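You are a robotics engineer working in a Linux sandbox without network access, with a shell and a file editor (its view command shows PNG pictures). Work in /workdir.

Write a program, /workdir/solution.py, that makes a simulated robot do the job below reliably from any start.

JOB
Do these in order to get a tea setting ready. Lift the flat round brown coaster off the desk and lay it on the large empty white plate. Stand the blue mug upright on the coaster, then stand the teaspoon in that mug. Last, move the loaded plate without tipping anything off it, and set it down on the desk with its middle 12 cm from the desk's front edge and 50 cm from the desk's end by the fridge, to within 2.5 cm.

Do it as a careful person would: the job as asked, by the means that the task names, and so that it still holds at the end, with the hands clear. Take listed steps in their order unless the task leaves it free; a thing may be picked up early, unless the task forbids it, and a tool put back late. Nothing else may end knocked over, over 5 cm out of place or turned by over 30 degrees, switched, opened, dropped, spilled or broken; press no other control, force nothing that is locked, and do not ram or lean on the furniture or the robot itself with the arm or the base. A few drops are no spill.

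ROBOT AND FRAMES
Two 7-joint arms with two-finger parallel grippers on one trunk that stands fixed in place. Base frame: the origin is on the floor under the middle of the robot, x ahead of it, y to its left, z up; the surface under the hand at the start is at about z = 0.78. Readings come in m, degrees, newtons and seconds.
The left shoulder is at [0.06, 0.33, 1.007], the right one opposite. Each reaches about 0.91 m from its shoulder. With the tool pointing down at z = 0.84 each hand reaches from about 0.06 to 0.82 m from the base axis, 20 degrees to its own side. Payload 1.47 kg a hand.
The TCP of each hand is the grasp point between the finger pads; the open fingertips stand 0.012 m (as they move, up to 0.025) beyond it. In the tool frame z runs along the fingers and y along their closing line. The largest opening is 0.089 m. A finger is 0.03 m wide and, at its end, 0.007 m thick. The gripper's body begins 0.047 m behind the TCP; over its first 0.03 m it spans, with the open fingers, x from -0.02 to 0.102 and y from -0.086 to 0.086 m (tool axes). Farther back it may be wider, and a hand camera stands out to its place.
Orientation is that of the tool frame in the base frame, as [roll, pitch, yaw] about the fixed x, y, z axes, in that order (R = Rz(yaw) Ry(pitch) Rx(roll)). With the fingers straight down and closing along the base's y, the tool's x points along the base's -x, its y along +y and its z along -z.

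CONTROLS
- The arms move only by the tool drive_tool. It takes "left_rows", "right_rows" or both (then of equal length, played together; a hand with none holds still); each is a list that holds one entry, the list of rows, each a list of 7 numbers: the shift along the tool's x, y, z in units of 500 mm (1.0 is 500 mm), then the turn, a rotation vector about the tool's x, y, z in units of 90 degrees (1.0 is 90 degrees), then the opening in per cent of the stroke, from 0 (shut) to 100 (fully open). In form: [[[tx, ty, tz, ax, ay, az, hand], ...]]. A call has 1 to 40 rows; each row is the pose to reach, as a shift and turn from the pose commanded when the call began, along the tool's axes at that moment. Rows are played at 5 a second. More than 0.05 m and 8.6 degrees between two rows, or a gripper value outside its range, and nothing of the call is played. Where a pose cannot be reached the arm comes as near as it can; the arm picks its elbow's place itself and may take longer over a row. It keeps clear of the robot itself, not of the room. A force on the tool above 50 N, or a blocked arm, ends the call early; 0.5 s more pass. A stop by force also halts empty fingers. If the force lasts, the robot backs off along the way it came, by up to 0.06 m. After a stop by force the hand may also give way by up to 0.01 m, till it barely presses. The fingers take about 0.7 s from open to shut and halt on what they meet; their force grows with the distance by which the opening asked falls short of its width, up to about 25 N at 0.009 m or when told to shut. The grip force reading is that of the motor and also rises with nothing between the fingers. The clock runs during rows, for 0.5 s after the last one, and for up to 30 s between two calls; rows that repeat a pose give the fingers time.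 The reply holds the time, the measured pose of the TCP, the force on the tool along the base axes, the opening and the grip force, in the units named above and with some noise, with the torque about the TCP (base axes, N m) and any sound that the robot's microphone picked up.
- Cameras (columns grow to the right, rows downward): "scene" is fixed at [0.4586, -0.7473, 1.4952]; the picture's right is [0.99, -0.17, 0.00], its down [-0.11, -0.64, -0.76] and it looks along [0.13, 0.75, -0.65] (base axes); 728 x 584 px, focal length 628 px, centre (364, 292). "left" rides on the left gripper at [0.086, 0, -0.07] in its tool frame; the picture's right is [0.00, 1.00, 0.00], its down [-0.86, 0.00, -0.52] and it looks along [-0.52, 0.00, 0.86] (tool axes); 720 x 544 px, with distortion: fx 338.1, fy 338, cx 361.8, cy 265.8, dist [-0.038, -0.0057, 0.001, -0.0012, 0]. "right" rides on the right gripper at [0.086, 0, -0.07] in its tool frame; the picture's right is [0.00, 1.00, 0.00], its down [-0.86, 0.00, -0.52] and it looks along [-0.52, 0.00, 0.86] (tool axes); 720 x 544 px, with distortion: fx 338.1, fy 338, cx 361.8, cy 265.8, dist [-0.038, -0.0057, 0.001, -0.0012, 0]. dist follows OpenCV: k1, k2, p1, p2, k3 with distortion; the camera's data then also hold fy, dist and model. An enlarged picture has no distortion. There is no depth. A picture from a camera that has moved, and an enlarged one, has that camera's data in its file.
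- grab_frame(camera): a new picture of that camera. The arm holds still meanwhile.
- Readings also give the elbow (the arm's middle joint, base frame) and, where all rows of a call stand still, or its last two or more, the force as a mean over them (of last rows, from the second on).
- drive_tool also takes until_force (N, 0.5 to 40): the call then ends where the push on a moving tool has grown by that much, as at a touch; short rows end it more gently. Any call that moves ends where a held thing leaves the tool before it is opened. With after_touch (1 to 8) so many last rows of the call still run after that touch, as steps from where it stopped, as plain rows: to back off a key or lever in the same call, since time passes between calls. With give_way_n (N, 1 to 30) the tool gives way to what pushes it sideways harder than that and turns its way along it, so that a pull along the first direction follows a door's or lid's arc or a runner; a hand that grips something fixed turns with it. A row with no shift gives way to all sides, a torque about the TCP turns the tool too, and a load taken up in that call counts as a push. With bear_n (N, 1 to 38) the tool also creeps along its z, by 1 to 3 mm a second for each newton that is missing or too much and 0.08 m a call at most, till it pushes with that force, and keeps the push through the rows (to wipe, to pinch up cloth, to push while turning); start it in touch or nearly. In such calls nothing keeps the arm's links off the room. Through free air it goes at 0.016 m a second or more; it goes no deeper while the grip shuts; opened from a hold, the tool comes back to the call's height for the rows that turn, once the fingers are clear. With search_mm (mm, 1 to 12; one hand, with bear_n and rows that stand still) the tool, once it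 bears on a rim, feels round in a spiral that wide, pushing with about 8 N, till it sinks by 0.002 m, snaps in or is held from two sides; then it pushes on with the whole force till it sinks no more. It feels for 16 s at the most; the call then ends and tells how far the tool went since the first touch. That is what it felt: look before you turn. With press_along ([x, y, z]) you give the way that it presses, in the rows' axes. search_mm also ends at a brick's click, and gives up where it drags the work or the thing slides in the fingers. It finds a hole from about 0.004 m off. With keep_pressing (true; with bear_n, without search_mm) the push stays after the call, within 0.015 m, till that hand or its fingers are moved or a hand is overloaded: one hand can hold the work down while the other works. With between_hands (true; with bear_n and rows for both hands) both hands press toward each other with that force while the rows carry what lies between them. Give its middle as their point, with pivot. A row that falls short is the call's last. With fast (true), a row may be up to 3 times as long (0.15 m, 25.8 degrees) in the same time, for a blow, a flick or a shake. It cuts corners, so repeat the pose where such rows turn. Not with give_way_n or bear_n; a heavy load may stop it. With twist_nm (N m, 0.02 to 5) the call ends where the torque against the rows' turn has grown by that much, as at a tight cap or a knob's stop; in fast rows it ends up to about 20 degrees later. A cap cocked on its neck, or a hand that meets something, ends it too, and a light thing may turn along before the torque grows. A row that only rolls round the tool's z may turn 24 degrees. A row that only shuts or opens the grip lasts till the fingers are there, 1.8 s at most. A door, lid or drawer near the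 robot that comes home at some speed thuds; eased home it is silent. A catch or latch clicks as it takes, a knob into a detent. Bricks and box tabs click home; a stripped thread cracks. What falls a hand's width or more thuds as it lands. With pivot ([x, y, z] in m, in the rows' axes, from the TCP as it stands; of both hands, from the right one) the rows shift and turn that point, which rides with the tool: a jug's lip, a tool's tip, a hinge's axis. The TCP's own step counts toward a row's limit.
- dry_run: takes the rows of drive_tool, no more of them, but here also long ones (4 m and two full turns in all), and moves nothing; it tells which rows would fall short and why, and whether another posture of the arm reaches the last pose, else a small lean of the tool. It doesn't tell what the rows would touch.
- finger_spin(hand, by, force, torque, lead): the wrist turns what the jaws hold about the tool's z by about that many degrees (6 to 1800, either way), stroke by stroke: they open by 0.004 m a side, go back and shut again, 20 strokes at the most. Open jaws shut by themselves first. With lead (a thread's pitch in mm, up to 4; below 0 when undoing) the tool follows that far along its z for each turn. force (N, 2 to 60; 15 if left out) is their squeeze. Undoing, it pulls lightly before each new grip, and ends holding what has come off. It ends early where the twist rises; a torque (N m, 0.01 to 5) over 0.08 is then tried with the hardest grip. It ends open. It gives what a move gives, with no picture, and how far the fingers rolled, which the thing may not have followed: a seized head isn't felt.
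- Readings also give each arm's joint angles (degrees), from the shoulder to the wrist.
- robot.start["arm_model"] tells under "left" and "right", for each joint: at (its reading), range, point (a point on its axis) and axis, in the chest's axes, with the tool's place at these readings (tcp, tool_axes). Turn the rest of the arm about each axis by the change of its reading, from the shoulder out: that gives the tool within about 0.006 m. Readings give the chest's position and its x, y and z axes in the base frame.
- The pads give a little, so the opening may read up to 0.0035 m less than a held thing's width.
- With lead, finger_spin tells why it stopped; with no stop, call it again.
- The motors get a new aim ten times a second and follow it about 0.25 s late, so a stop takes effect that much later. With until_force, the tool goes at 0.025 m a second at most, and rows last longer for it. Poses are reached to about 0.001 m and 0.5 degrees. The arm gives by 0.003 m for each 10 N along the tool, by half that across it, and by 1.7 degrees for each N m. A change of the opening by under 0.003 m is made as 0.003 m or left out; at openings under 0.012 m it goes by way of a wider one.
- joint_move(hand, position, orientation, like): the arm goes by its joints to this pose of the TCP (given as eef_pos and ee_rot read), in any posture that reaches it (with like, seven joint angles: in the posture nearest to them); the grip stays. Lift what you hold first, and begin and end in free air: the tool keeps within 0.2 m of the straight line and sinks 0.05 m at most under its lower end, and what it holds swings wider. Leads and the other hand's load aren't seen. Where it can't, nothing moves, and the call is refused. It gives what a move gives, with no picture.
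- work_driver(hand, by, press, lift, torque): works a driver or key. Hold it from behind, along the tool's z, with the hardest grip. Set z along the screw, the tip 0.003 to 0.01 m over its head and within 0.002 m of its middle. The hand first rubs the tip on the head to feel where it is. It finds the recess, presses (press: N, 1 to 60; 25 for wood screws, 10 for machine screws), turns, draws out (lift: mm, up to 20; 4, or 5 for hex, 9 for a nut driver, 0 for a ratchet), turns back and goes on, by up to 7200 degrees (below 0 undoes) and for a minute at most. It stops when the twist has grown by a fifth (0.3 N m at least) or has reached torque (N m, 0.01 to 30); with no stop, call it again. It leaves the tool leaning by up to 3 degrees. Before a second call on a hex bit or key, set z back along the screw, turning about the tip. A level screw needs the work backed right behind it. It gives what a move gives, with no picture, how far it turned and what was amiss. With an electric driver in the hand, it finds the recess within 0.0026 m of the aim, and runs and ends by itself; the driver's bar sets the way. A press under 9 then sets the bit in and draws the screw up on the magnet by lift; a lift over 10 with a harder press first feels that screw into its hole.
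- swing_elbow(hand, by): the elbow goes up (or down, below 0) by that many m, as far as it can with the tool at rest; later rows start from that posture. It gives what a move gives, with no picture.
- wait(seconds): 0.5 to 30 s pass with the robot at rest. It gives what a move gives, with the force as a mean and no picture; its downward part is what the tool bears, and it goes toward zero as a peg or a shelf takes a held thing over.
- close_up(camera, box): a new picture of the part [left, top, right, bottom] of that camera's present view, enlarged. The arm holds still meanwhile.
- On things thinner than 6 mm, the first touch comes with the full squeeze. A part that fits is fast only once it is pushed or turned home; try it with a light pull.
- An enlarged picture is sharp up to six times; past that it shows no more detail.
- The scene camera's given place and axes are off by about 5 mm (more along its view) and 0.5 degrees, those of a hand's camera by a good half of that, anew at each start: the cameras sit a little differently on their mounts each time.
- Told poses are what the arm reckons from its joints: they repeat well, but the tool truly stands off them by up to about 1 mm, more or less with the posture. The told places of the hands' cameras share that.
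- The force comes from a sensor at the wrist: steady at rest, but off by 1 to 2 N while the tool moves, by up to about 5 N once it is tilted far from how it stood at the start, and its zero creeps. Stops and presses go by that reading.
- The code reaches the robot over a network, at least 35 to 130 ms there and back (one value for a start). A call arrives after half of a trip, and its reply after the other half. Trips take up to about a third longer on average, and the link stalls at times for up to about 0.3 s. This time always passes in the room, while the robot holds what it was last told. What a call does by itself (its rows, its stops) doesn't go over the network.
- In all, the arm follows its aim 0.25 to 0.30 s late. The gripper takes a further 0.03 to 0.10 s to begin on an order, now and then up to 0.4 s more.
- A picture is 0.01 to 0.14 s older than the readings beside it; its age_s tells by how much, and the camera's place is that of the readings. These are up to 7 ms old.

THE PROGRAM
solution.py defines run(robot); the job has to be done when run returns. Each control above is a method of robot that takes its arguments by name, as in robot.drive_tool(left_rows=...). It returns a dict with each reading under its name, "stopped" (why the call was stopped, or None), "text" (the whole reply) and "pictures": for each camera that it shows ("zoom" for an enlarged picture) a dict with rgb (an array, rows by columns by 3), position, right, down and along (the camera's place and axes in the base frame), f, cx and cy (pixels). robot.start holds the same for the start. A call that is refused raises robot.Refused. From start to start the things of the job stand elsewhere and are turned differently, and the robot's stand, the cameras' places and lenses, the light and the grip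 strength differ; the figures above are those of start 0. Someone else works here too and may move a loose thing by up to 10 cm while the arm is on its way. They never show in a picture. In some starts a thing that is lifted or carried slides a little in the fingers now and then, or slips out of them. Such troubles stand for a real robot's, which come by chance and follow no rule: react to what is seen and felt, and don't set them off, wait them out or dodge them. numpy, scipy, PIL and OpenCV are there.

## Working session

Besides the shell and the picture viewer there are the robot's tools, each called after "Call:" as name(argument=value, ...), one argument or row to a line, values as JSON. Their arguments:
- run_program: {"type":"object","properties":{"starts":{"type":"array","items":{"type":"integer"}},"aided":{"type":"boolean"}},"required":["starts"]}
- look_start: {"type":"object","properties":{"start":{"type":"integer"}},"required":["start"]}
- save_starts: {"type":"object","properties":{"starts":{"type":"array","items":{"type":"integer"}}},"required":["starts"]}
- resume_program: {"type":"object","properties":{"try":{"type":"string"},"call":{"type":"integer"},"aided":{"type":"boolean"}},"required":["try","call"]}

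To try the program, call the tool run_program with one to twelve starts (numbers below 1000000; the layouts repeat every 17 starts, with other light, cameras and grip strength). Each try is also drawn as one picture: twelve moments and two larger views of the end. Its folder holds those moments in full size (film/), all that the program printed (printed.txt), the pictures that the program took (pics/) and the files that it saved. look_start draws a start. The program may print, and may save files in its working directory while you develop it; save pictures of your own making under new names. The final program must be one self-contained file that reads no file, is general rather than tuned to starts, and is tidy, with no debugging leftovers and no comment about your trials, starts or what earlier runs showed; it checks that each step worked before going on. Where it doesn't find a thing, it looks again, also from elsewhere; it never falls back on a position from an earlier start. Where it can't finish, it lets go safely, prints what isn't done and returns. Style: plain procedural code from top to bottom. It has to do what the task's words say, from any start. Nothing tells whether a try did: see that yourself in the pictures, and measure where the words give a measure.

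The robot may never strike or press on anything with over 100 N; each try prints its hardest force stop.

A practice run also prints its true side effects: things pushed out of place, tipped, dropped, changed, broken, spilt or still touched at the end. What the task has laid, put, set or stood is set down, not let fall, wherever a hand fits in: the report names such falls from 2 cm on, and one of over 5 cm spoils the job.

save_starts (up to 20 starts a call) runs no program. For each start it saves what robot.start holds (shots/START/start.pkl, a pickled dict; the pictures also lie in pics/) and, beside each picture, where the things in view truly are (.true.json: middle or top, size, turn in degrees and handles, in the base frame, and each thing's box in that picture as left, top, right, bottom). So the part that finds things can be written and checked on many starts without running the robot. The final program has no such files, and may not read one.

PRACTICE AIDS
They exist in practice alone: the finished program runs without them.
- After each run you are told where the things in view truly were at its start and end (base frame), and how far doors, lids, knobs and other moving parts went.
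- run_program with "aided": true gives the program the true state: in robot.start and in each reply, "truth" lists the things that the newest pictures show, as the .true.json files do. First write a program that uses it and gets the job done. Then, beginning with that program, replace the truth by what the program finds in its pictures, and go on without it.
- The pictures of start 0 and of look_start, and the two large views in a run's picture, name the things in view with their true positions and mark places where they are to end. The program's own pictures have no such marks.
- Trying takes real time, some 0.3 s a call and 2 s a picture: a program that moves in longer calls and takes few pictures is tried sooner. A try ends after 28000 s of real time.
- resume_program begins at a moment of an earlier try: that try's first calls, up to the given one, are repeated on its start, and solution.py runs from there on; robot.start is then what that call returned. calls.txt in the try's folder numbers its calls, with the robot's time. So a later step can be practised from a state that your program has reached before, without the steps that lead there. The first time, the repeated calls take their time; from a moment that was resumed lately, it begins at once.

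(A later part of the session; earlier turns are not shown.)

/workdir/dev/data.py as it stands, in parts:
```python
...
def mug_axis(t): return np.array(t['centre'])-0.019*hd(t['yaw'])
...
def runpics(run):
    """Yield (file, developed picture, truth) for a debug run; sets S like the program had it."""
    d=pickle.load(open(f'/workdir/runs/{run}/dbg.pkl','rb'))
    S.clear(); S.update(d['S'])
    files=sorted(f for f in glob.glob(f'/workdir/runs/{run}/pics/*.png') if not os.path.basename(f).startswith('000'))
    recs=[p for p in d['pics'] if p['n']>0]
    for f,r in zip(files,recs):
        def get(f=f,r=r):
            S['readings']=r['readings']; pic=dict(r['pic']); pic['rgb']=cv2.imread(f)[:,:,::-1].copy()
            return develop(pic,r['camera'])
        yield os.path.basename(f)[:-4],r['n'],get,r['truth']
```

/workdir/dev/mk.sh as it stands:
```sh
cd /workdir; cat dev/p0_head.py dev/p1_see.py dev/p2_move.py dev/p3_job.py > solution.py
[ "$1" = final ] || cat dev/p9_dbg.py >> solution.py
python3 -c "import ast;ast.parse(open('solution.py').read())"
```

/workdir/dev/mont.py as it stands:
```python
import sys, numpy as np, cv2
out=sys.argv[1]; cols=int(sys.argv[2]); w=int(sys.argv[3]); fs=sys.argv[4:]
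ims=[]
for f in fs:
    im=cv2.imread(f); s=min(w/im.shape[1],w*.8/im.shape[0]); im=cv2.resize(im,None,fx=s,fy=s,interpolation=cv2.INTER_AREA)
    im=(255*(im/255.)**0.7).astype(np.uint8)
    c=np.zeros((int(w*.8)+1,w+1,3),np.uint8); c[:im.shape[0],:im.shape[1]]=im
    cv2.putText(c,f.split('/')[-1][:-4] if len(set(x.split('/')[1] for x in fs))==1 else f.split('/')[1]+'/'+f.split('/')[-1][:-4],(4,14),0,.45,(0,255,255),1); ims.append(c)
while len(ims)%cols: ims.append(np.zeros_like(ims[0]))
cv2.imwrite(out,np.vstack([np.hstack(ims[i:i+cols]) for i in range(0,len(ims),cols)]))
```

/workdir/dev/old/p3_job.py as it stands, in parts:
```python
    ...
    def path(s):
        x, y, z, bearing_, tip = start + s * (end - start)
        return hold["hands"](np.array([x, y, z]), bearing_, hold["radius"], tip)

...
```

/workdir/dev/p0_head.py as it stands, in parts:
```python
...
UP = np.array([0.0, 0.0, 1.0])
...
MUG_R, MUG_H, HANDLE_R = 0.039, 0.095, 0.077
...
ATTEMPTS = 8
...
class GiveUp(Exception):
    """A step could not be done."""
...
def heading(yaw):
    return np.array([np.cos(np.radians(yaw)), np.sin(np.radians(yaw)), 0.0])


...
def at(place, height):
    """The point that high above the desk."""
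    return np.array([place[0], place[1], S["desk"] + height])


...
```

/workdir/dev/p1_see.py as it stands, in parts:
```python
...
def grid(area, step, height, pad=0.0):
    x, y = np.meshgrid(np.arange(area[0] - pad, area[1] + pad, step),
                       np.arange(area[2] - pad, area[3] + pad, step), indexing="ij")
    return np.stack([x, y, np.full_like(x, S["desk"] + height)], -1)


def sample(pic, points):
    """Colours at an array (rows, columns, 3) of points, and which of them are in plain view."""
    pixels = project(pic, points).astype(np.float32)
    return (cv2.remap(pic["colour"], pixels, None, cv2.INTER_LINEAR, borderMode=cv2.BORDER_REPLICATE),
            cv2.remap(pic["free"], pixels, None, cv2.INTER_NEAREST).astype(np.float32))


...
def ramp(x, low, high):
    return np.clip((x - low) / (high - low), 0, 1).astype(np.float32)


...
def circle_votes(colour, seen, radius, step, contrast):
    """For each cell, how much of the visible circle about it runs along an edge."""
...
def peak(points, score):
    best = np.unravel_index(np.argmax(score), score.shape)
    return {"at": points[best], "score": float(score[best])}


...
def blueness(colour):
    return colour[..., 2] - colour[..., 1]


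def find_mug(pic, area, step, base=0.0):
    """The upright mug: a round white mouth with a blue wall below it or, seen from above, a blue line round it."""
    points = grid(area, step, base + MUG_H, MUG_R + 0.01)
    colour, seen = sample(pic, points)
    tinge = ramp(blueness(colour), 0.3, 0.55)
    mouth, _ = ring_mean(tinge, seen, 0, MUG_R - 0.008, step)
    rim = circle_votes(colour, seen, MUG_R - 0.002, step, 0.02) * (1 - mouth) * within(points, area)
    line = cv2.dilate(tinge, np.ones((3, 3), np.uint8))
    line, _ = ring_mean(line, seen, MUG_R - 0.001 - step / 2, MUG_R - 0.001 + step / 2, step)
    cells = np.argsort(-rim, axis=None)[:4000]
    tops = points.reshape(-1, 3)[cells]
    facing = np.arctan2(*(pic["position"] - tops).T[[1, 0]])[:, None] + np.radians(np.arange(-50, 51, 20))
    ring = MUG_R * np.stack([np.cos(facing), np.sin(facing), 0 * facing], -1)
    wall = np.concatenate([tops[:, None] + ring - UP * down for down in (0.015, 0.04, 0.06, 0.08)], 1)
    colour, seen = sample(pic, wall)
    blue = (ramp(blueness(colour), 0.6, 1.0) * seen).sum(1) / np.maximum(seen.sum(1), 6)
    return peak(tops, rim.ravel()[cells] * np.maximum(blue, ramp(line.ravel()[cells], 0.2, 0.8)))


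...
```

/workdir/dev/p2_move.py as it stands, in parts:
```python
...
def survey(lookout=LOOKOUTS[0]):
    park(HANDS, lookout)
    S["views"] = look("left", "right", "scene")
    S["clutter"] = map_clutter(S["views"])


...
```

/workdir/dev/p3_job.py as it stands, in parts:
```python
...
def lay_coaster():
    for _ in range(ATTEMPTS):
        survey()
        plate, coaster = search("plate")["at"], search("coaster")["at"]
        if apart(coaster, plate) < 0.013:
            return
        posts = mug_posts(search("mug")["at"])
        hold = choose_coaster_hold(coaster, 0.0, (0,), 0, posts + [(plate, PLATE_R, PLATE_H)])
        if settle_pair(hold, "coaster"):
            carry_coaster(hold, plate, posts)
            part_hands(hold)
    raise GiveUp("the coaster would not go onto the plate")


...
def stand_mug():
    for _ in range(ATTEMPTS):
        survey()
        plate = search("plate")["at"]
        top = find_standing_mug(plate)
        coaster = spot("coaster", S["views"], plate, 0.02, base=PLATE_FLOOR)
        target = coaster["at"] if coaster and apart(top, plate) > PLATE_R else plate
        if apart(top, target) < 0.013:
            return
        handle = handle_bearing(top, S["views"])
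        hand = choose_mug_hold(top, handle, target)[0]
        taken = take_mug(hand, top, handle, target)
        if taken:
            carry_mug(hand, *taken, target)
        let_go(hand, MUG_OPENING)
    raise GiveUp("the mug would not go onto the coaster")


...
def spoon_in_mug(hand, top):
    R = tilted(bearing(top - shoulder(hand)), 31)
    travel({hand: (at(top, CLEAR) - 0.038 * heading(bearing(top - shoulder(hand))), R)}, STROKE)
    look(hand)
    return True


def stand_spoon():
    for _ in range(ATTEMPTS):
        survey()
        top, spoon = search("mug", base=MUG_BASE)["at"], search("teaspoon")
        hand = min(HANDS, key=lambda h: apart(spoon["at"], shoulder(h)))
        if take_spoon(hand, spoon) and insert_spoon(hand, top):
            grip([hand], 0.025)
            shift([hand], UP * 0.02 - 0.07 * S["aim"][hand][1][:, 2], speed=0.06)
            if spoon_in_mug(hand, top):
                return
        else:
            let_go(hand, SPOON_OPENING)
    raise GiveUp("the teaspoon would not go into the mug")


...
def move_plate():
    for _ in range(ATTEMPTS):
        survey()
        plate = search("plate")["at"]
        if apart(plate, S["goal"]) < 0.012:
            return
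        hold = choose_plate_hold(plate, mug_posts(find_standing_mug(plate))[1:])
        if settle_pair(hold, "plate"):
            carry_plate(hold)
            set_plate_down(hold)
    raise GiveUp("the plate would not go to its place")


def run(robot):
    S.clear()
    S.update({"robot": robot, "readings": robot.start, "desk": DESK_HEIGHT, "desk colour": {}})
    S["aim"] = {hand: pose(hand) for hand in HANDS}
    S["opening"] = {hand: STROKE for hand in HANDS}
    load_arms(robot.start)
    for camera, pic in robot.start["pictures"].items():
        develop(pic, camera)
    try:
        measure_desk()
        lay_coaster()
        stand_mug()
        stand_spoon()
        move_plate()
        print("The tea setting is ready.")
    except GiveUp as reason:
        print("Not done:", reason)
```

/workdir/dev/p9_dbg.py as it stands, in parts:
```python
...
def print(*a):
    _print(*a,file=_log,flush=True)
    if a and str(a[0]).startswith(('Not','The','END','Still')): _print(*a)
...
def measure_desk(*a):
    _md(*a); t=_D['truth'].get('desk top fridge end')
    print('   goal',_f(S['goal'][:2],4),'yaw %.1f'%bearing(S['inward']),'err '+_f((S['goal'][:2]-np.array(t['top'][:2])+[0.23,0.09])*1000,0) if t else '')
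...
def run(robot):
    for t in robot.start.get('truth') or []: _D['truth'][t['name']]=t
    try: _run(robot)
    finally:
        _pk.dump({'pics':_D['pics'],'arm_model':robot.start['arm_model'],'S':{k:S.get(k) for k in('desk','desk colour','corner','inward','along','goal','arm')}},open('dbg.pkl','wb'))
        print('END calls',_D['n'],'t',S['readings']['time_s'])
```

View /workdir/dev/m.png

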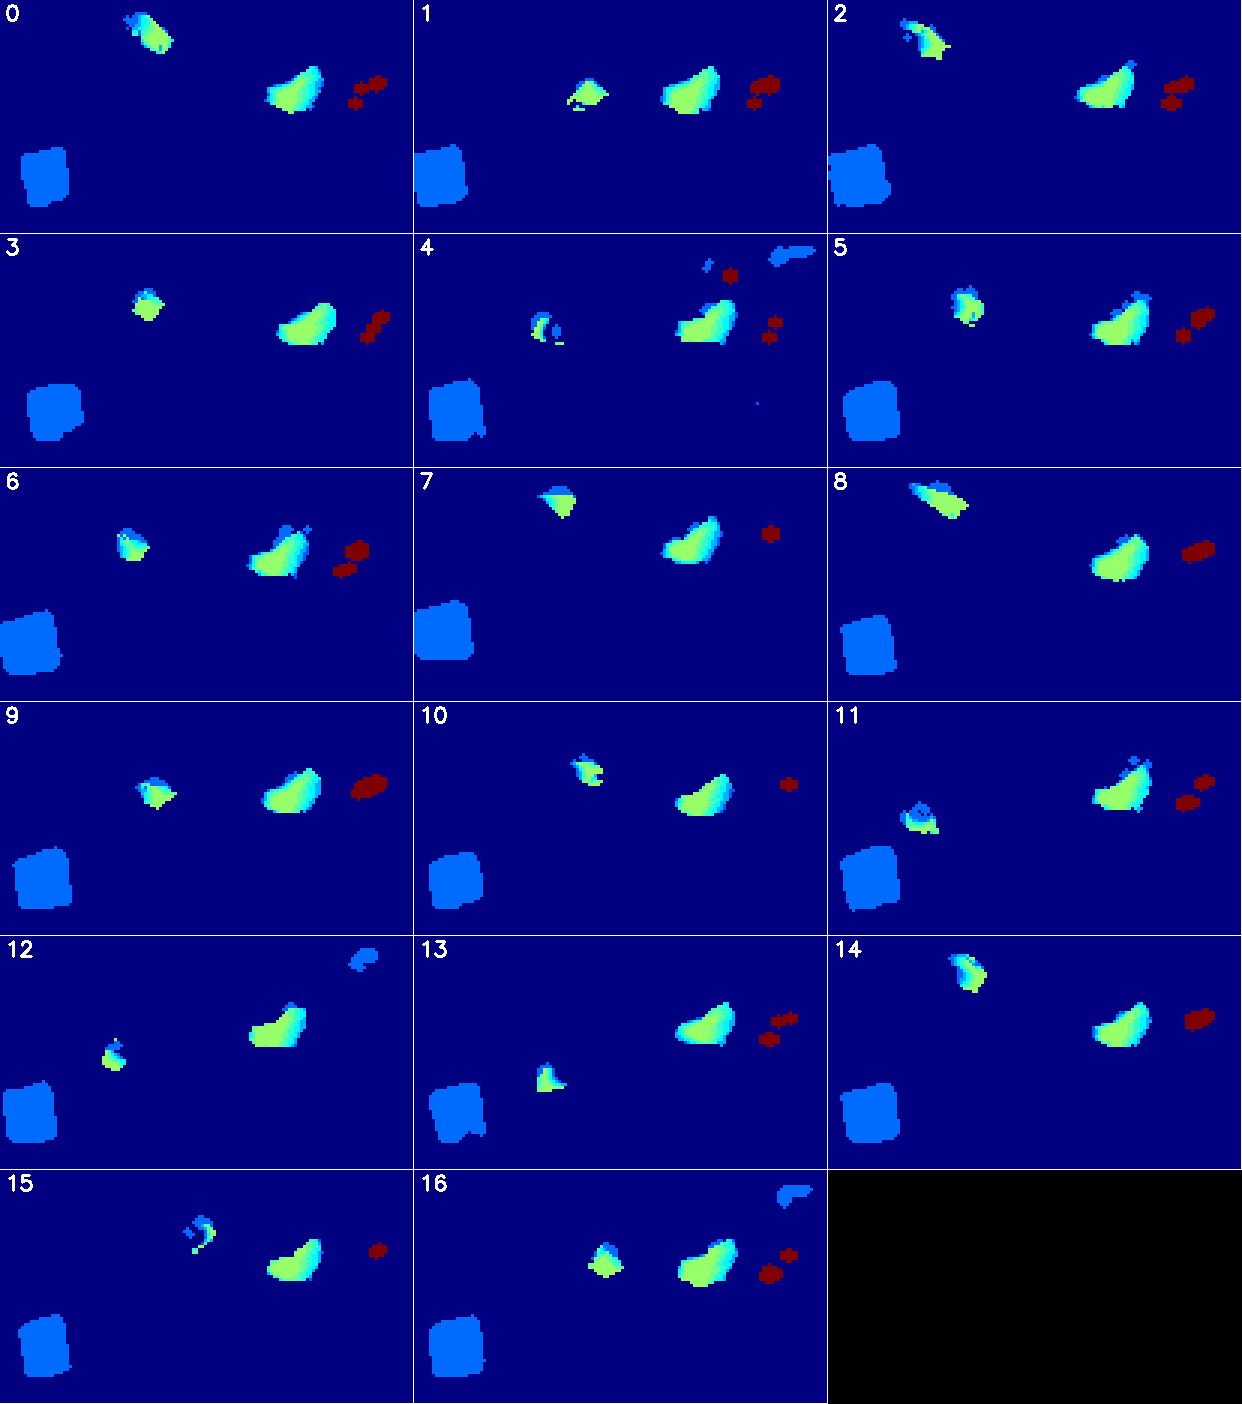

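```bash
cd /workdir; cat > dev/pic.py <<'E'
# usage: pic.py cols width run:n run:n ... (n = call number in log.txt; run:fK = film frame)
import sys,pickle,glob,os,subprocess
fs=[]; run=None
for a in sys.argv[3:]:
    if ':' in a: run,a=a.split(':')
    if a[0]=='f': fs.append(sorted(glob.glob(f'runs/{run}/film/*'))[int(a[1:])]); continue
    d=pickle.load(open(f'runs/{run}/dbg.pkl','rb'))
    files=sorted(f for f in glob.glob(f'runs/{run}/pics/*.png') if not os.path.basename(f).startswith('000'))
    recs=[p['n'] for p in d['pics'] if p['n']>0]
    files=files[len(files)-len(recs):]
    fs.append(files[recs.index(int(a))])
subprocess.run(['python3','dev/mont.py','dev/m.png',sys.argv[1],sys.argv[2]]+fs)
E
python3 dev/pic.py 2 720 014_start1:46 43
```

```text
(no output)
```

View /workdir/dev/m.png

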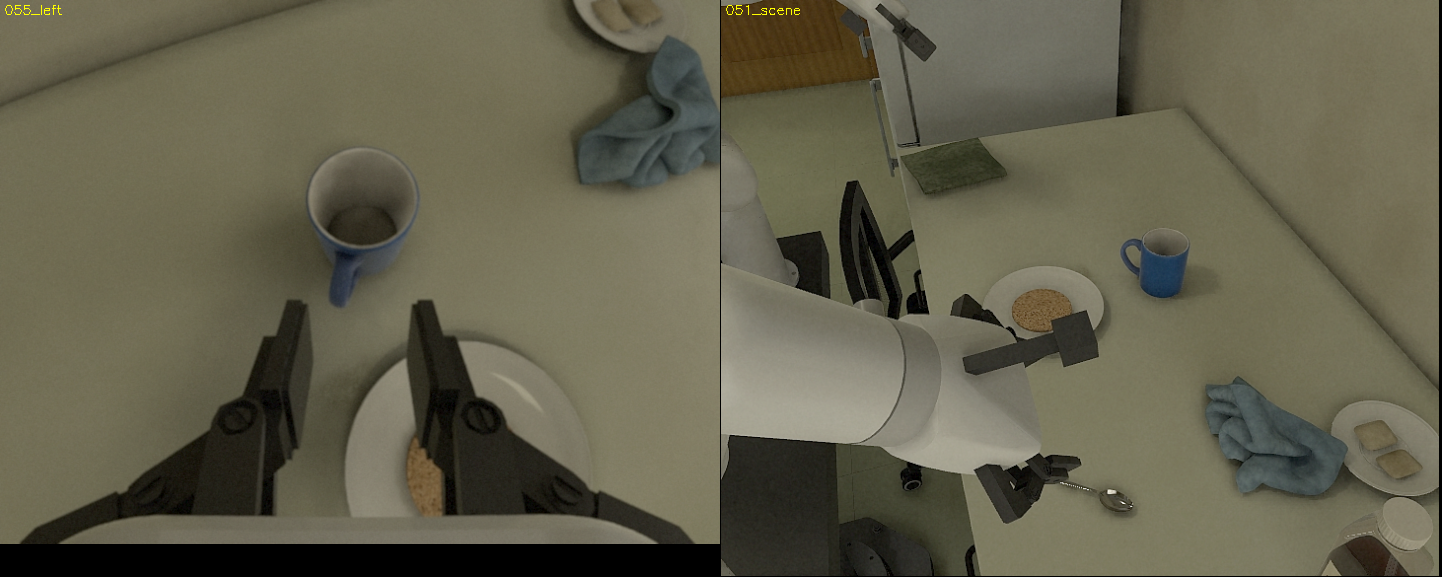

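```bash
cd /workdir; cat > dev/t12.py <<'E'
import sys
for f in('p0_head','p1_see','p2_move','p3_job','data'): exec(open(f'dev/{f}.py').read())
np.set_printoptions(precision=2,suppress=True,linewidth=200)
for run,ns in (('014_start1',(41,42,43,46)),):
  for name,n,get,T in runpics(run):
    if n in ns:
        pic=get(); top=at(mug_axis(T['mug']),MUG_H)
        h=find_mug(pic,(top[0]-.05,top[0]+.05,top[1]-.05,top[1]+.05),0.0012); print(name,h,(h['at']-top)*1000)
        f=np.arctan2(*(pic['position']-top)[[1,0]])+np.radians(np.arange(-50,51,20))
        for d in (0.015,0.04,0.06,0.08):
            c,s=sample(pic,(top+MUG_R*np.stack([np.cos(f),np.sin(f),0*f],-1)-UP*d)[None]); print('  ',blueness(c)[0])
        P=grid((top[0]-.05,top[0]+.05,top[1]-.05,top[1]+.05),0.0012,MUG_H,0.05); c,s=sample(pic,P)
        v=circle_votes(c,s,MUG_R-0.002,0.0012,0.02); print('  rim',peak(P,v))
        for r in (0.034,0.036,0.037,0.038,0.039,0.04,0.042):
            c,s=sample(pic,np.array([[h['at']+r*heading(a) for a in range(0,360,20)]])); print('  ',r,blueness(c)[0])
E
python3 dev/t12.py | tail -14
```

```text
   0.042 [-0.   -0.04 -0.06 -0.05 -0.05 -0.03 -0.02  0.03  0.38  0.82  0.81  0.66  0.67  0.65  0.57  0.6   0.19  0.03]
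055_left {'at': array([0.74, 0.07, 0.88]), 'score': 0.21666444838047028} [-1.8  1.8  0. ]
   [0.54 0.66 1.28 0.48 0.55 0.51]
   [0.4  0.74 0.66 0.42 0.47 0.33]
   [0.3  0.81 0.65 0.4  0.41 0.25]
   [0.19 0.87 0.77 0.26 0.2  0.15]
  rim {'at': array([0.74, 0.07, 0.88]), 'score': 0.7959620952606201}
   0.034 [ 0.07  0.08  0.09  0.09  0.08  0.05  0.17  0.13  0.07  0.04 -0.14  0.05  0.02  0.03  0.03  0.07  0.06  0.07]
   0.036 [0.07 0.09 0.09 0.12 0.16 0.27 0.48 0.53 0.46 0.4  0.28 0.15 0.04 0.02 0.04 0.06 0.06 0.07]
   0.037 [0.07 0.1  0.13 0.14 0.26 0.44 0.77 0.92 0.82 0.67 0.54 0.29 0.12 0.05 0.04 0.05 0.06 0.08]
   0.038 [0.09 0.12 0.16 0.14 0.22 0.35 0.72 1.1  0.93 0.79 0.77 0.46 0.24 0.13 0.06 0.06 0.06 0.09]
   0.039 [0.11 0.14 0.15 0.09 0.05 0.11 0.56 1.05 0.81 0.66 0.73 0.45 0.34 0.23 0.13 0.08 0.07 0.12]
   0.04 [ 0.12  0.12  0.1   0.01 -0.04 -0.06  0.47  1.02  0.68  0.55  0.58  0.24  0.28  0.31  0.22  0.12  0.1   0.13]
   0.042 [ 0.06  0.01 -0.03 -0.06 -0.06 -0.11  0.25  0.94  0.6   0.52  0.38  0.01  0.02  0.07  0.14  0.13  0.11  0.09]
```

```bash
cd /workdir; python3 - <<'E'
s=open('dev/p1_see.py').read()
s=s.replace('''    blue = (ramp(blueness(colour), 0.6, 1.0) * seen).sum(1) / np.maximum(seen.sum(1), 6)
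''','''    sight = tops - pic["position"]
    depth = 0.3 + 0.7 * ramp(np.hypot(*sight.T[:2]) / np.linalg.norm(sight, axis=1), 0.3, 0.6)
    blue = (ramp(blueness(colour) / depth[:, None], 0.6, 1.0) * seen).sum(1) / np.maximum(seen.sum(1), 6)
''').replace('''    """The upright mug: a round white mouth with a blue wall below it or, seen from above, a blue line round it."""''','''    """The upright mug: a round white mouth with a blue wall below it or, seen from above, a blue line round it.

    The wall looks the paler the more steeply it is seen.
    """''').replace("    depth = 0.3 + 0.7","    vivid = 0.3 + 0.7").replace("/ depth[:, None], 0.6","/ vivid[:, None], 0.6")
open('dev/p1_see.py','w').write(s)
s=open('dev/p3_job.py').read()
s=s.replace("    for _ in range(ATTEMPTS):\n        survey()\n","    for _ in range(ATTEMPTS):\n")
for m in ("the coaster would not","the mug would not","the teaspoon would not","the plate would not"):
    s=s.replace('    raise GiveUp("'+m,'        survey()\n    raise GiveUp("'+m)
s=s.replace("        measure_desk()\n","        measure_desk()\n        survey()\n")
s=s.replace("""            if spoon_in_mug(hand, top):
                return
""","""            if spoon_in_mug(hand, top):
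                survey()
                return
""")
open('dev/p3_job.py','w').write(s)
E
sh dev/mk.sh; python3 dev/t12.py | grep score
```

```text
049_left {'at': array([0.74, 0.07, 0.88]), 'score': 0.5530767440795898} [1.8 0.6 0. ]
  rim {'at': array([0.74, 0.07, 0.88]), 'score': 0.6786555051803589}
050_right {'at': array([0.74, 0.07, 0.88]), 'score': 0.6391961574554443} [ 0.6 -1.8  0. ]
  rim {'at': array([0.74, 0.07, 0.88]), 'score': 0.6424341201782227}
051_scene {'at': array([0.75, 0.09, 0.88]), 'score': 0.6260111331939697} [ 9.  19.8  0. ]
  rim {'at': array([0.75, 0.09, 0.88]), 'score': 0.6277958154678345}
055_left {'at': array([0.75, 0.07, 0.88]), 'score': 0.45613858103752136} [ 3.  -0.6  0. ]
  rim {'at': array([0.74, 0.07, 0.88]), 'score': 0.7959620952606201}
```

Call:
run_program(
  starts=[1],
  aided=true,
)

```text
start 1: the program ran to its end; ended at 213 s after 137 calls; force stops 0; side effects: none; picture: runs/015_start1/film.png
truly, at the start (base frame, m): coaster middle [0.547, 0.369, 0.783], turned -44.0 degrees; side plate middle [0.526, 0.059, 0.79], turned -170.0 degrees; mug middle [0.727, 0.079, 0.827], turned 144.0 degrees; teaspoon middle [0.489, -0.272, 0.787], turned -42.0 degrees; desk top fridge end top [0.69, 0.26, 0.78], turned -90.0 degrees; green rag middle [0.453, 0.559, 0.787], its own corners [[0.347, 0.631, 0.783], [0.349, 0.616, 0.79], [0.526, 0.65, 0.79], [0.525, 0.653, 0.783]], 53% lying open
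truly, at the end (base frame, m): coaster middle [0.462, 0.172, 0.789], turned -35.0 degrees; side plate middle [0.464, 0.171, 0.79], turned -160.0 degrees; mug middle [0.486, 0.169, 0.839], turned -24.0 degrees; teaspoon middle [0.47, 0.195, 0.862], turned -83.0 degrees; desk top fridge end top [0.69, 0.26, 0.78], turned -90.0 degrees; lid middle [0.73, -0.5, 0.978], turned -82.0 degrees; green rag middle [0.453, 0.559, 0.787], its own corners [[0.347, 0.631, 0.783], [0.349, 0.616, 0.79], [0.526, 0.65, 0.79], [0.525, 0.653, 0.783]], 53% lying open; plum drink bottle middle [0.73, -0.5, 0.881], turned -82.0 degrees
truly, parts that move: wide desk drawer slides from 0 (shut) to 340 (open) mm: 0 at the start, 0 to 0 on the way, 0 at the end; chair seat turns from 0 (shut) to 360 (open) degrees: 0 at the start, 0 to 0 on the way, 0 at the end; top desk drawer slides from 0 (shut) to 340 (open) mm: 0 at the start, 0 to 0 on the way, 0 at the end
The tea setting is ready.
END calls 137 t 213.0
```

View /workdir/runs/015_start1/film.png

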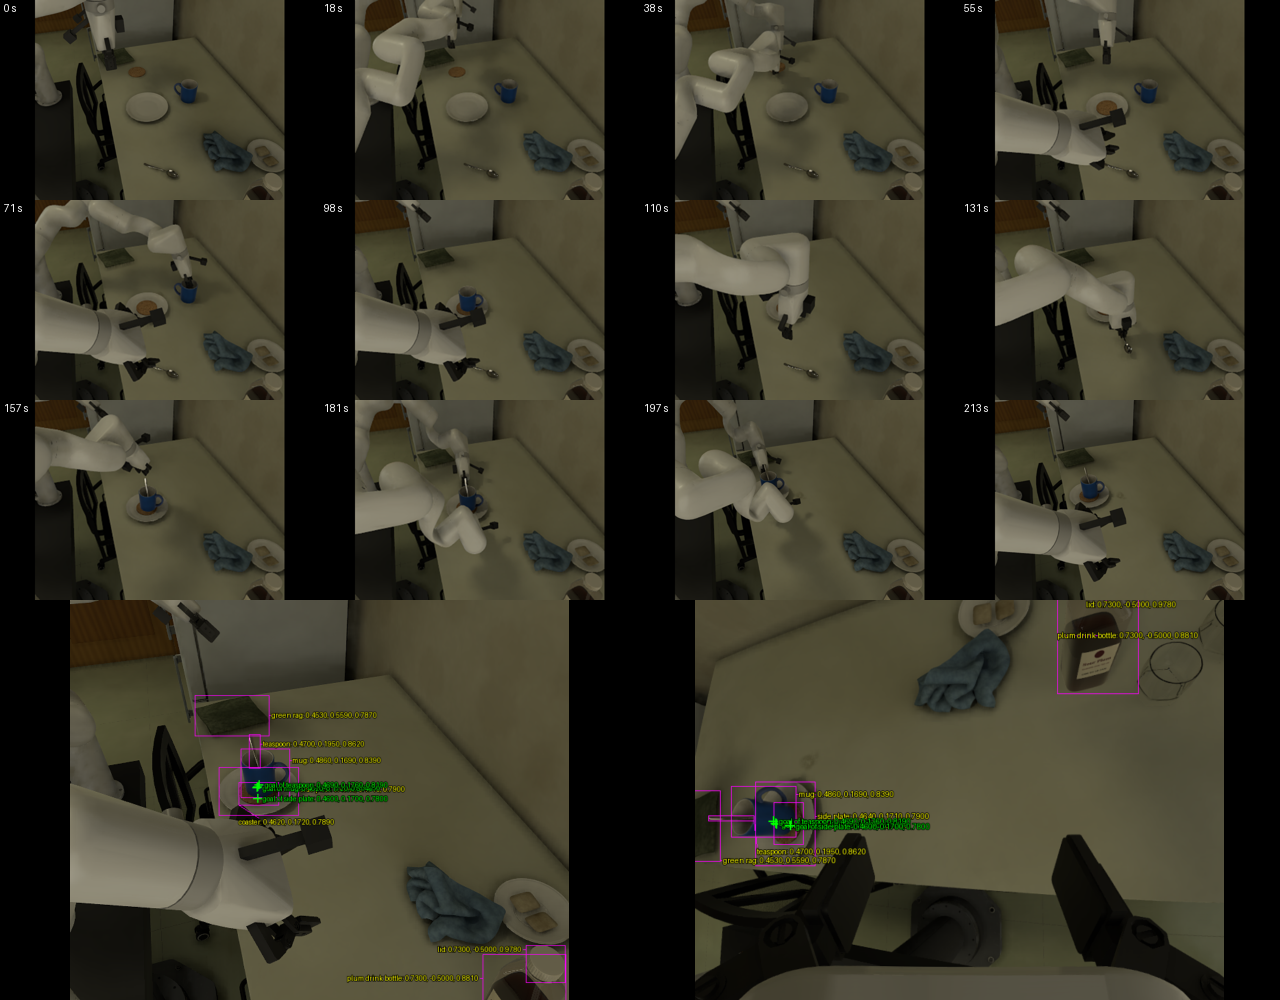

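```bash
cd /workdir; sed -n '/^#4[0-9] /,$p' runs/015_start1/log.txt | grep -v "search:\|handle_bearing\|park:\|swing:" | sed 's/<[a-z_]*:[0-9]*//; s/ q\[[^]]*\]//g' | cut -c1-175
```

```text
#42 t64 travel:550 l p[0.6349 0.1107 0.9821] F[0.0 -0.1 0.4] o0.0361 
   see mug take_mug:850 l #43 [0.745 0.067] 0.46 err [3 -0]
   choose choose_mug_hold ('left', -20.96597510058426, 20, 1, 0.0)
#44 t66 take_mug:860 l p[0.7537 0.0996 0.9231] F[0.0 0.0 0.1] o0.0361 
   see mug take_mug:850 l #45 [0.744 0.068] 0.57 err [1 0]
#46 t68 take_mug:862 l p[0.7515 0.1004 0.9061] F[-0.1 0.2 0.2] o0.0361 
   see mug take_mug:850 l #47 [0.743 0.069] 0.56 err [1 1]
#48 t71 take_mug:862 l p[0.7513 0.1005 0.8736] F[-0.1 0.2 0.0] o0.0361 
   see mug take_mug:865 lr #50 [0.744 0.069] 0.66 err [1 1]
#51 t73 grip:497 l p[0.7512 0.1010 0.8734] F[0.1 1.3 0.3] o0.0099 
      T mug [0.719, 0.081, 0.862] 145.0 tilt 0 [0.815, 0.91]
#52 t75 take_mug:869 l p[0.7433 0.1034 0.9085] F[0.0 0.1 -3.1] o0.0099 
   choose choose_mug_turn 180.85463859844623
   see plate carry_mug:878 r #53 [0.531 0.058] 0.88 err [5 -1]
      T mug [0.553, 0.061, 0.862] -21.0 tilt 0 [0.815, 0.91]
#54 t84 carry_mug:880 l p[0.5346 0.0326 0.9082] F[-0.3 0.5 -3.4] o0.0099 
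      T mug [0.542, 0.051, 0.863] -34.0 tilt 0 [0.815, 0.911]
#55 t86 carry_mug:880 l p[0.5186 0.0267 0.9087] F[0.0 0.4 -3.4] o0.0099 
   see mug carry_mug:883 l #56 [0.522 0.057] 0.60 err [-4 -4]
   see plate carry_mug:886 r #57 [0.531 0.058] 0.75 err [5 -1]
      T mug [0.547, 0.053, 0.862] -34.0 tilt 0 [0.814, 0.91]
#58 t88 carry_mug:880 l p[0.5233 0.0289 0.9080] F[-0.1 0.3 -3.1] o0.0099 
   see mug carry_mug:883 l #59 [0.527 0.060] 0.60 err [-5 -4]
   see plate carry_mug:886 r #60 [0.531 0.058] 0.75 err [5 -1]
      T mug [0.547, 0.053, 0.84] -34.0 tilt 0 [0.792, 0.888]
#61 t91 feel_down:507 l p[0.5232 0.0286 0.8855] F[-0.3 0.6 -2.9] o0.0099 STOP stopped in row 13 (left hand): the force on the tool changed by as much as was asked; the command
#62 t93 grip:497 l p[0.5232 0.0285 0.8855] F[-0.1 0.2 -0.3] o0.0357 
#63 t95 rise:526 l p[0.5220 0.0291 1.0292] F[0.3 0.4 -0.7] o0.0357 
   see mug find_standing_mug:903 lrs #68 [0.537 0.064] 0.60 err [6 0]
   see coaster stand_mug:911 lrs #68 NONE
#70 t112 travel:550 r p[0.4752 -0.2553 0.9298] F[-0.1 0.3 0.2] o0.0600 
   see teaspoon take_spoon:948 r #71 [0.490 -0.267] 0.93 err [1 5] yaw 0
#72 t117 take_spoon:952 r p[0.4712 -0.2505 0.8548] F[0.2 -0.3 0.1] o0.0597 
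   see teaspoon take_spoon:948 r #73 [0.488 -0.266] 0.87 err [-1 6] yaw 0
#74 t120 take_spoon:952 r p[0.4694 -0.2496 0.8168] F[0.2 0.5 -0.1] o0.0448 
#75 t121 grip:497 r p[0.4693 -0.2496 0.8167] F[-0.1 0.5 0.1] o0.0198 
#76 t123 feel_down:507 r p[0.4693 -0.2495 0.8052] F[-0.1 0.3 0.3] o0.0198 STOP stopped in row 7 (right hand): the force on the tool changed by as much as was asked; the comman
      T teaspoon [0.491, -0.27, 0.787] -44.0 tilt 0 [0.78, 0.794]
#77 t124 grip:497 r p[0.4693 -0.2495 0.8051] F[0.0 0.5 0.1] o0.0087 
      T teaspoon [0.49, -0.27, 0.818] -44.0 tilt 0 [0.81, 0.825]
#78 t126 take_spoon:958 r p[0.4690 -0.2499 0.8357] F[-0.1 0.5 -0.2] o0.0087 
   choose choose_spoon_way (np.float64(89.61443875807441), array([ 0.54, -0.17,  0.78]))
      T teaspoon [0.535, -0.167, 0.813] -43.0 tilt 0 [0.805, 0.82]
#79 t129 insert_spoon:993 r p[0.5136 -0.1464 0.8307] F[-0.3 0.3 -0.2] o0.0087 
      T teaspoon [0.54, -0.165, 0.813] -92.0 tilt 0 [0.805, 0.82]
#80 t131 insert_spoon:993 r p[0.5409 -0.1351 0.8308] F[-0.5 0.3 -0.4] o0.0087 
      T teaspoon [0.539, -0.211, 0.878] -96.0 tilt 75 [0.808, 0.947]
#81 t136 insert_spoon:994 r p[0.5399 -0.2208 0.9112] F[0.2 -3.9 0.1] o0.0087 
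      T teaspoon [0.537, -0.067, 0.975] -96.0 tilt 75 [0.905, 1.044]
#82 t139 insert_spoon:997 r p[0.5377 -0.0765 1.0085] F[0.3 -4.1 -0.2] o0.0087 
   see mug insert_spoon:999 rl #84 [0.536 0.064] 0.60 err [4 1]
      T teaspoon [0.535, 0.071, 0.975] -96.0 tilt 75 [0.905, 1.044]
#85 t142 insert_spoon:1004 r p[0.5355 0.0622 1.0082] F[0.2 -4.0 0.0] o0.0087 
      T teaspoon [0.536, 0.071, 0.866] -95.0 tilt 73 [0.797, 0.935]
#86 t148 insert_spoon:1006 r p[0.5358 0.0623 0.8990] F[0.6 -3.8 0.2] o0.0087 STOP stopped in row 28 (right hand): the force on the tool changed by as much as was asked; the co
      T teaspoon [0.536, 0.081, 0.862] -93.0 tilt 65 [0.795, 0.928]
#89 t150 grip:497 r p[0.5357 0.0616 0.8991] F[0.3 -3.8 0.4] o0.0247 
#90 t152 stand_spoon:1025 r p[0.5347 -0.0061 0.9377] F[0.3 -3.6 0.2] o0.0247 
#91 t154 rise:526 r p[0.5351 -0.0059 1.0305] F[0.2 -3.8 0.5] o0.0247 
#93 t158 travel:550 r p[0.5076 0.0399 1.0297] F[-0.4 -0.1 -0.1] o0.0889 
   see mug find_standing_mug:903 lrs #99 [0.536 0.064] 0.59 err [5 -0]
   choose choose_plate_hold {'place': [0.529, 0.06, 0.78], 'height': 0.006, 'radius': 0.115, 'lean': 55.0, 'opening': 0.027, 'yaw': -10, 'splay': 0, 'pitch': 0.0, 'left': 0.0,
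#102 t172 travel:550 l p[0.5513 0.1851 0.9305] F[0.5 -0.2 0.3] o0.0270 r p[0.5073 -0.0656 0.9302] F[-0.3 -2.4 0.1] o0.0270 
   see plate settle_pair:709 lr #104 [0.527 0.055] 0.49 err [1 -4]
#105 t177 settle_pair:712 l p[0.5493 0.1808 0.8501] F[0.6 -0.2 0.2] o0.0270 r p[0.5050 -0.0700 0.8502] F[0.1 -2.4 0.5] o0.0270 
   see plate settle_pair:709 lr #107 [0.527 0.059] 0.44 err [1 -0]
#108 t180 settle_pair:712 l p[0.5491 0.1842 0.8216] F[0.8 0.0 0.4] o0.0270 r p[0.5050 -0.0663 0.8217] F[-0.2 -2.1 0.1] o0.0270 
#109 t181 feel_down:507 l p[0.5491 0.1845 0.8124] F[0.7 -0.3 1.1] o0.0262 STOP stopped in row 5 (left hand): the force on the tool changed by as much as was asked; the command
#110 t183 feel_down:507 r p[0.5051 -0.0667 0.8124] F[-0.3 -2.3 0.9] o0.0270 STOP stopped in row 6 (right hand): the force on the tool changed by as much as was asked; the comm
   see plate settle_pair:719 lr #112 [0.528 0.058] 0.52 err [2 -1]
#113 t185 carry_plate:1052 l p[0.5489 0.1847 0.8135] F[0.6 -0.3 0.2] o0.0270 r p[0.5049 -0.0665 0.8134] F[-0.3 -2.7 0.4] o0.0270 
#114 t187 carry_plate:1054 l p[0.5444 0.1545 0.8136] F[0.6 -0.3 0.1] o0.0270 r p[0.5102 -0.0366 0.8135] F[-0.4 -2.8 0.3] o0.0270 
#115 t188 carry_plate:1056 l p[0.5446 0.1582 0.8094] F[0.6 -0.2 0.3] o0.0175 r p[0.5095 -0.0392 0.8098] F[-0.6 -2.1 0.3] o0.0179 
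#116 t189 carry_plate:1056 l p[0.5452 0.1599 0.8062] F[0.7 -0.5 0.2] o0.0095 r p[0.5096 -0.0425 0.8057] F[-0.7 -2.2 0.3] o0.0099 
#117 t191 grip:497 l p[0.5451 0.1601 0.8056] F[0.7 -0.1 0.2] o0.0034 r p[0.5095 -0.0424 0.8057] F[-1.0 -2.1 0.5] o0.0042 
      T coaster [0.524, 0.06, 0.808] -45.0 tilt 0 [0.805, 0.811]
      T side plate [0.525, 0.059, 0.809] -170.0 tilt 0 [0.798, 0.819]
      T mug [0.547, 0.052, 0.858] -34.0 tilt 0 [0.81, 0.906]
      T teaspoon [0.535, 0.081, 0.881] -93.0 tilt 65 [0.814, 0.947]
#120 t193 carry_plate:1059 l p[0.5450 0.1600 0.8248] F[0.7 0.3 -3.4] o0.0034 r p[0.5091 -0.0425 0.8245] F[-0.3 -2.8 -3.2] o0.0042 
      T coaster [0.462, 0.171, 0.808] -35.0 tilt 0 [0.805, 0.812]
      T side plate [0.464, 0.171, 0.809] -160.0 tilt 0 [0.799, 0.82]
      T mug [0.486, 0.168, 0.859] -23.0 tilt 0 [0.811, 0.906]
      T teaspoon [0.47, 0.195, 0.881] -83.0 tilt 65 [0.814, 0.947]
#123 t197 carry_plate:1063 l p[0.4652 0.2742 0.8251] F[1.9 0.4 -2.8] o0.0034 r p[0.4650 0.0686 0.8249] F[-1.4 -3.3 -3.3] o0.0042 
      T coaster [0.462, 0.172, 0.79] -35.0 tilt 0 [0.786, 0.793]
      T side plate [0.464, 0.171, 0.79] -160.0 tilt 0 [0.78, 0.801]
      T mug [0.486, 0.169, 0.84] -24.0 tilt 0 [0.792, 0.888]
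      T teaspoon [0.47, 0.195, 0.862] -83.0 tilt 65 [0.796, 0.928]
#126 t199 set_plate_down:1069 l p[0.4656 0.2744 0.8063] F[1.8 0.2 -3.1] o0.0034 r p[0.4653 0.0687 0.8057] F[-0.9 -3.4 -2.6] o0.0042 
#127 t201 set_plate_down:1071 l p[0.4655 0.2744 0.8063] F[0.7 -0.4 0.3] o0.0080 r p[0.4652 0.0686 0.8056] F[-0.4 -2.4 0.1] o0.0080 
#128 t202 set_plate_down:1071 l p[0.4652 0.2718 0.8101] F[0.8 -0.3 0.1] o0.0179 r p[0.4653 0.0713 0.8093] F[-0.4 -2.6 0.1] o0.0179 
#129 t203 set_plate_down:1071 l p[0.4652 0.2688 0.8130] F[0.7 -0.1 0.2] o0.0270 r p[0.4646 0.0735 0.8128] F[-0.4 -2.7 0.0] o0.0270 
#130 t205 set_plate_down:1072 l p[0.4648 0.3032 0.8129] F[0.7 -0.5 0.0] o0.0270 r p[0.4655 0.0397 0.8130] F[-0.6 -2.4 0.4] o0.0270 
#131 t208 rise:526 l p[0.4648 0.3030 1.0296] F[0.6 -0.3 0.2] o0.0270 r p[0.4654 0.0395 1.0300] F[-0.5 -2.6 0.4] o0.0270 
The tea setting is ready.
END calls 137 t 213.0
```

```bash
cd /workdir; python3 dev/pic.py 3 600 015_start1:87 88 94 103 106 111 118 124 135
```

```text
(no output)
```

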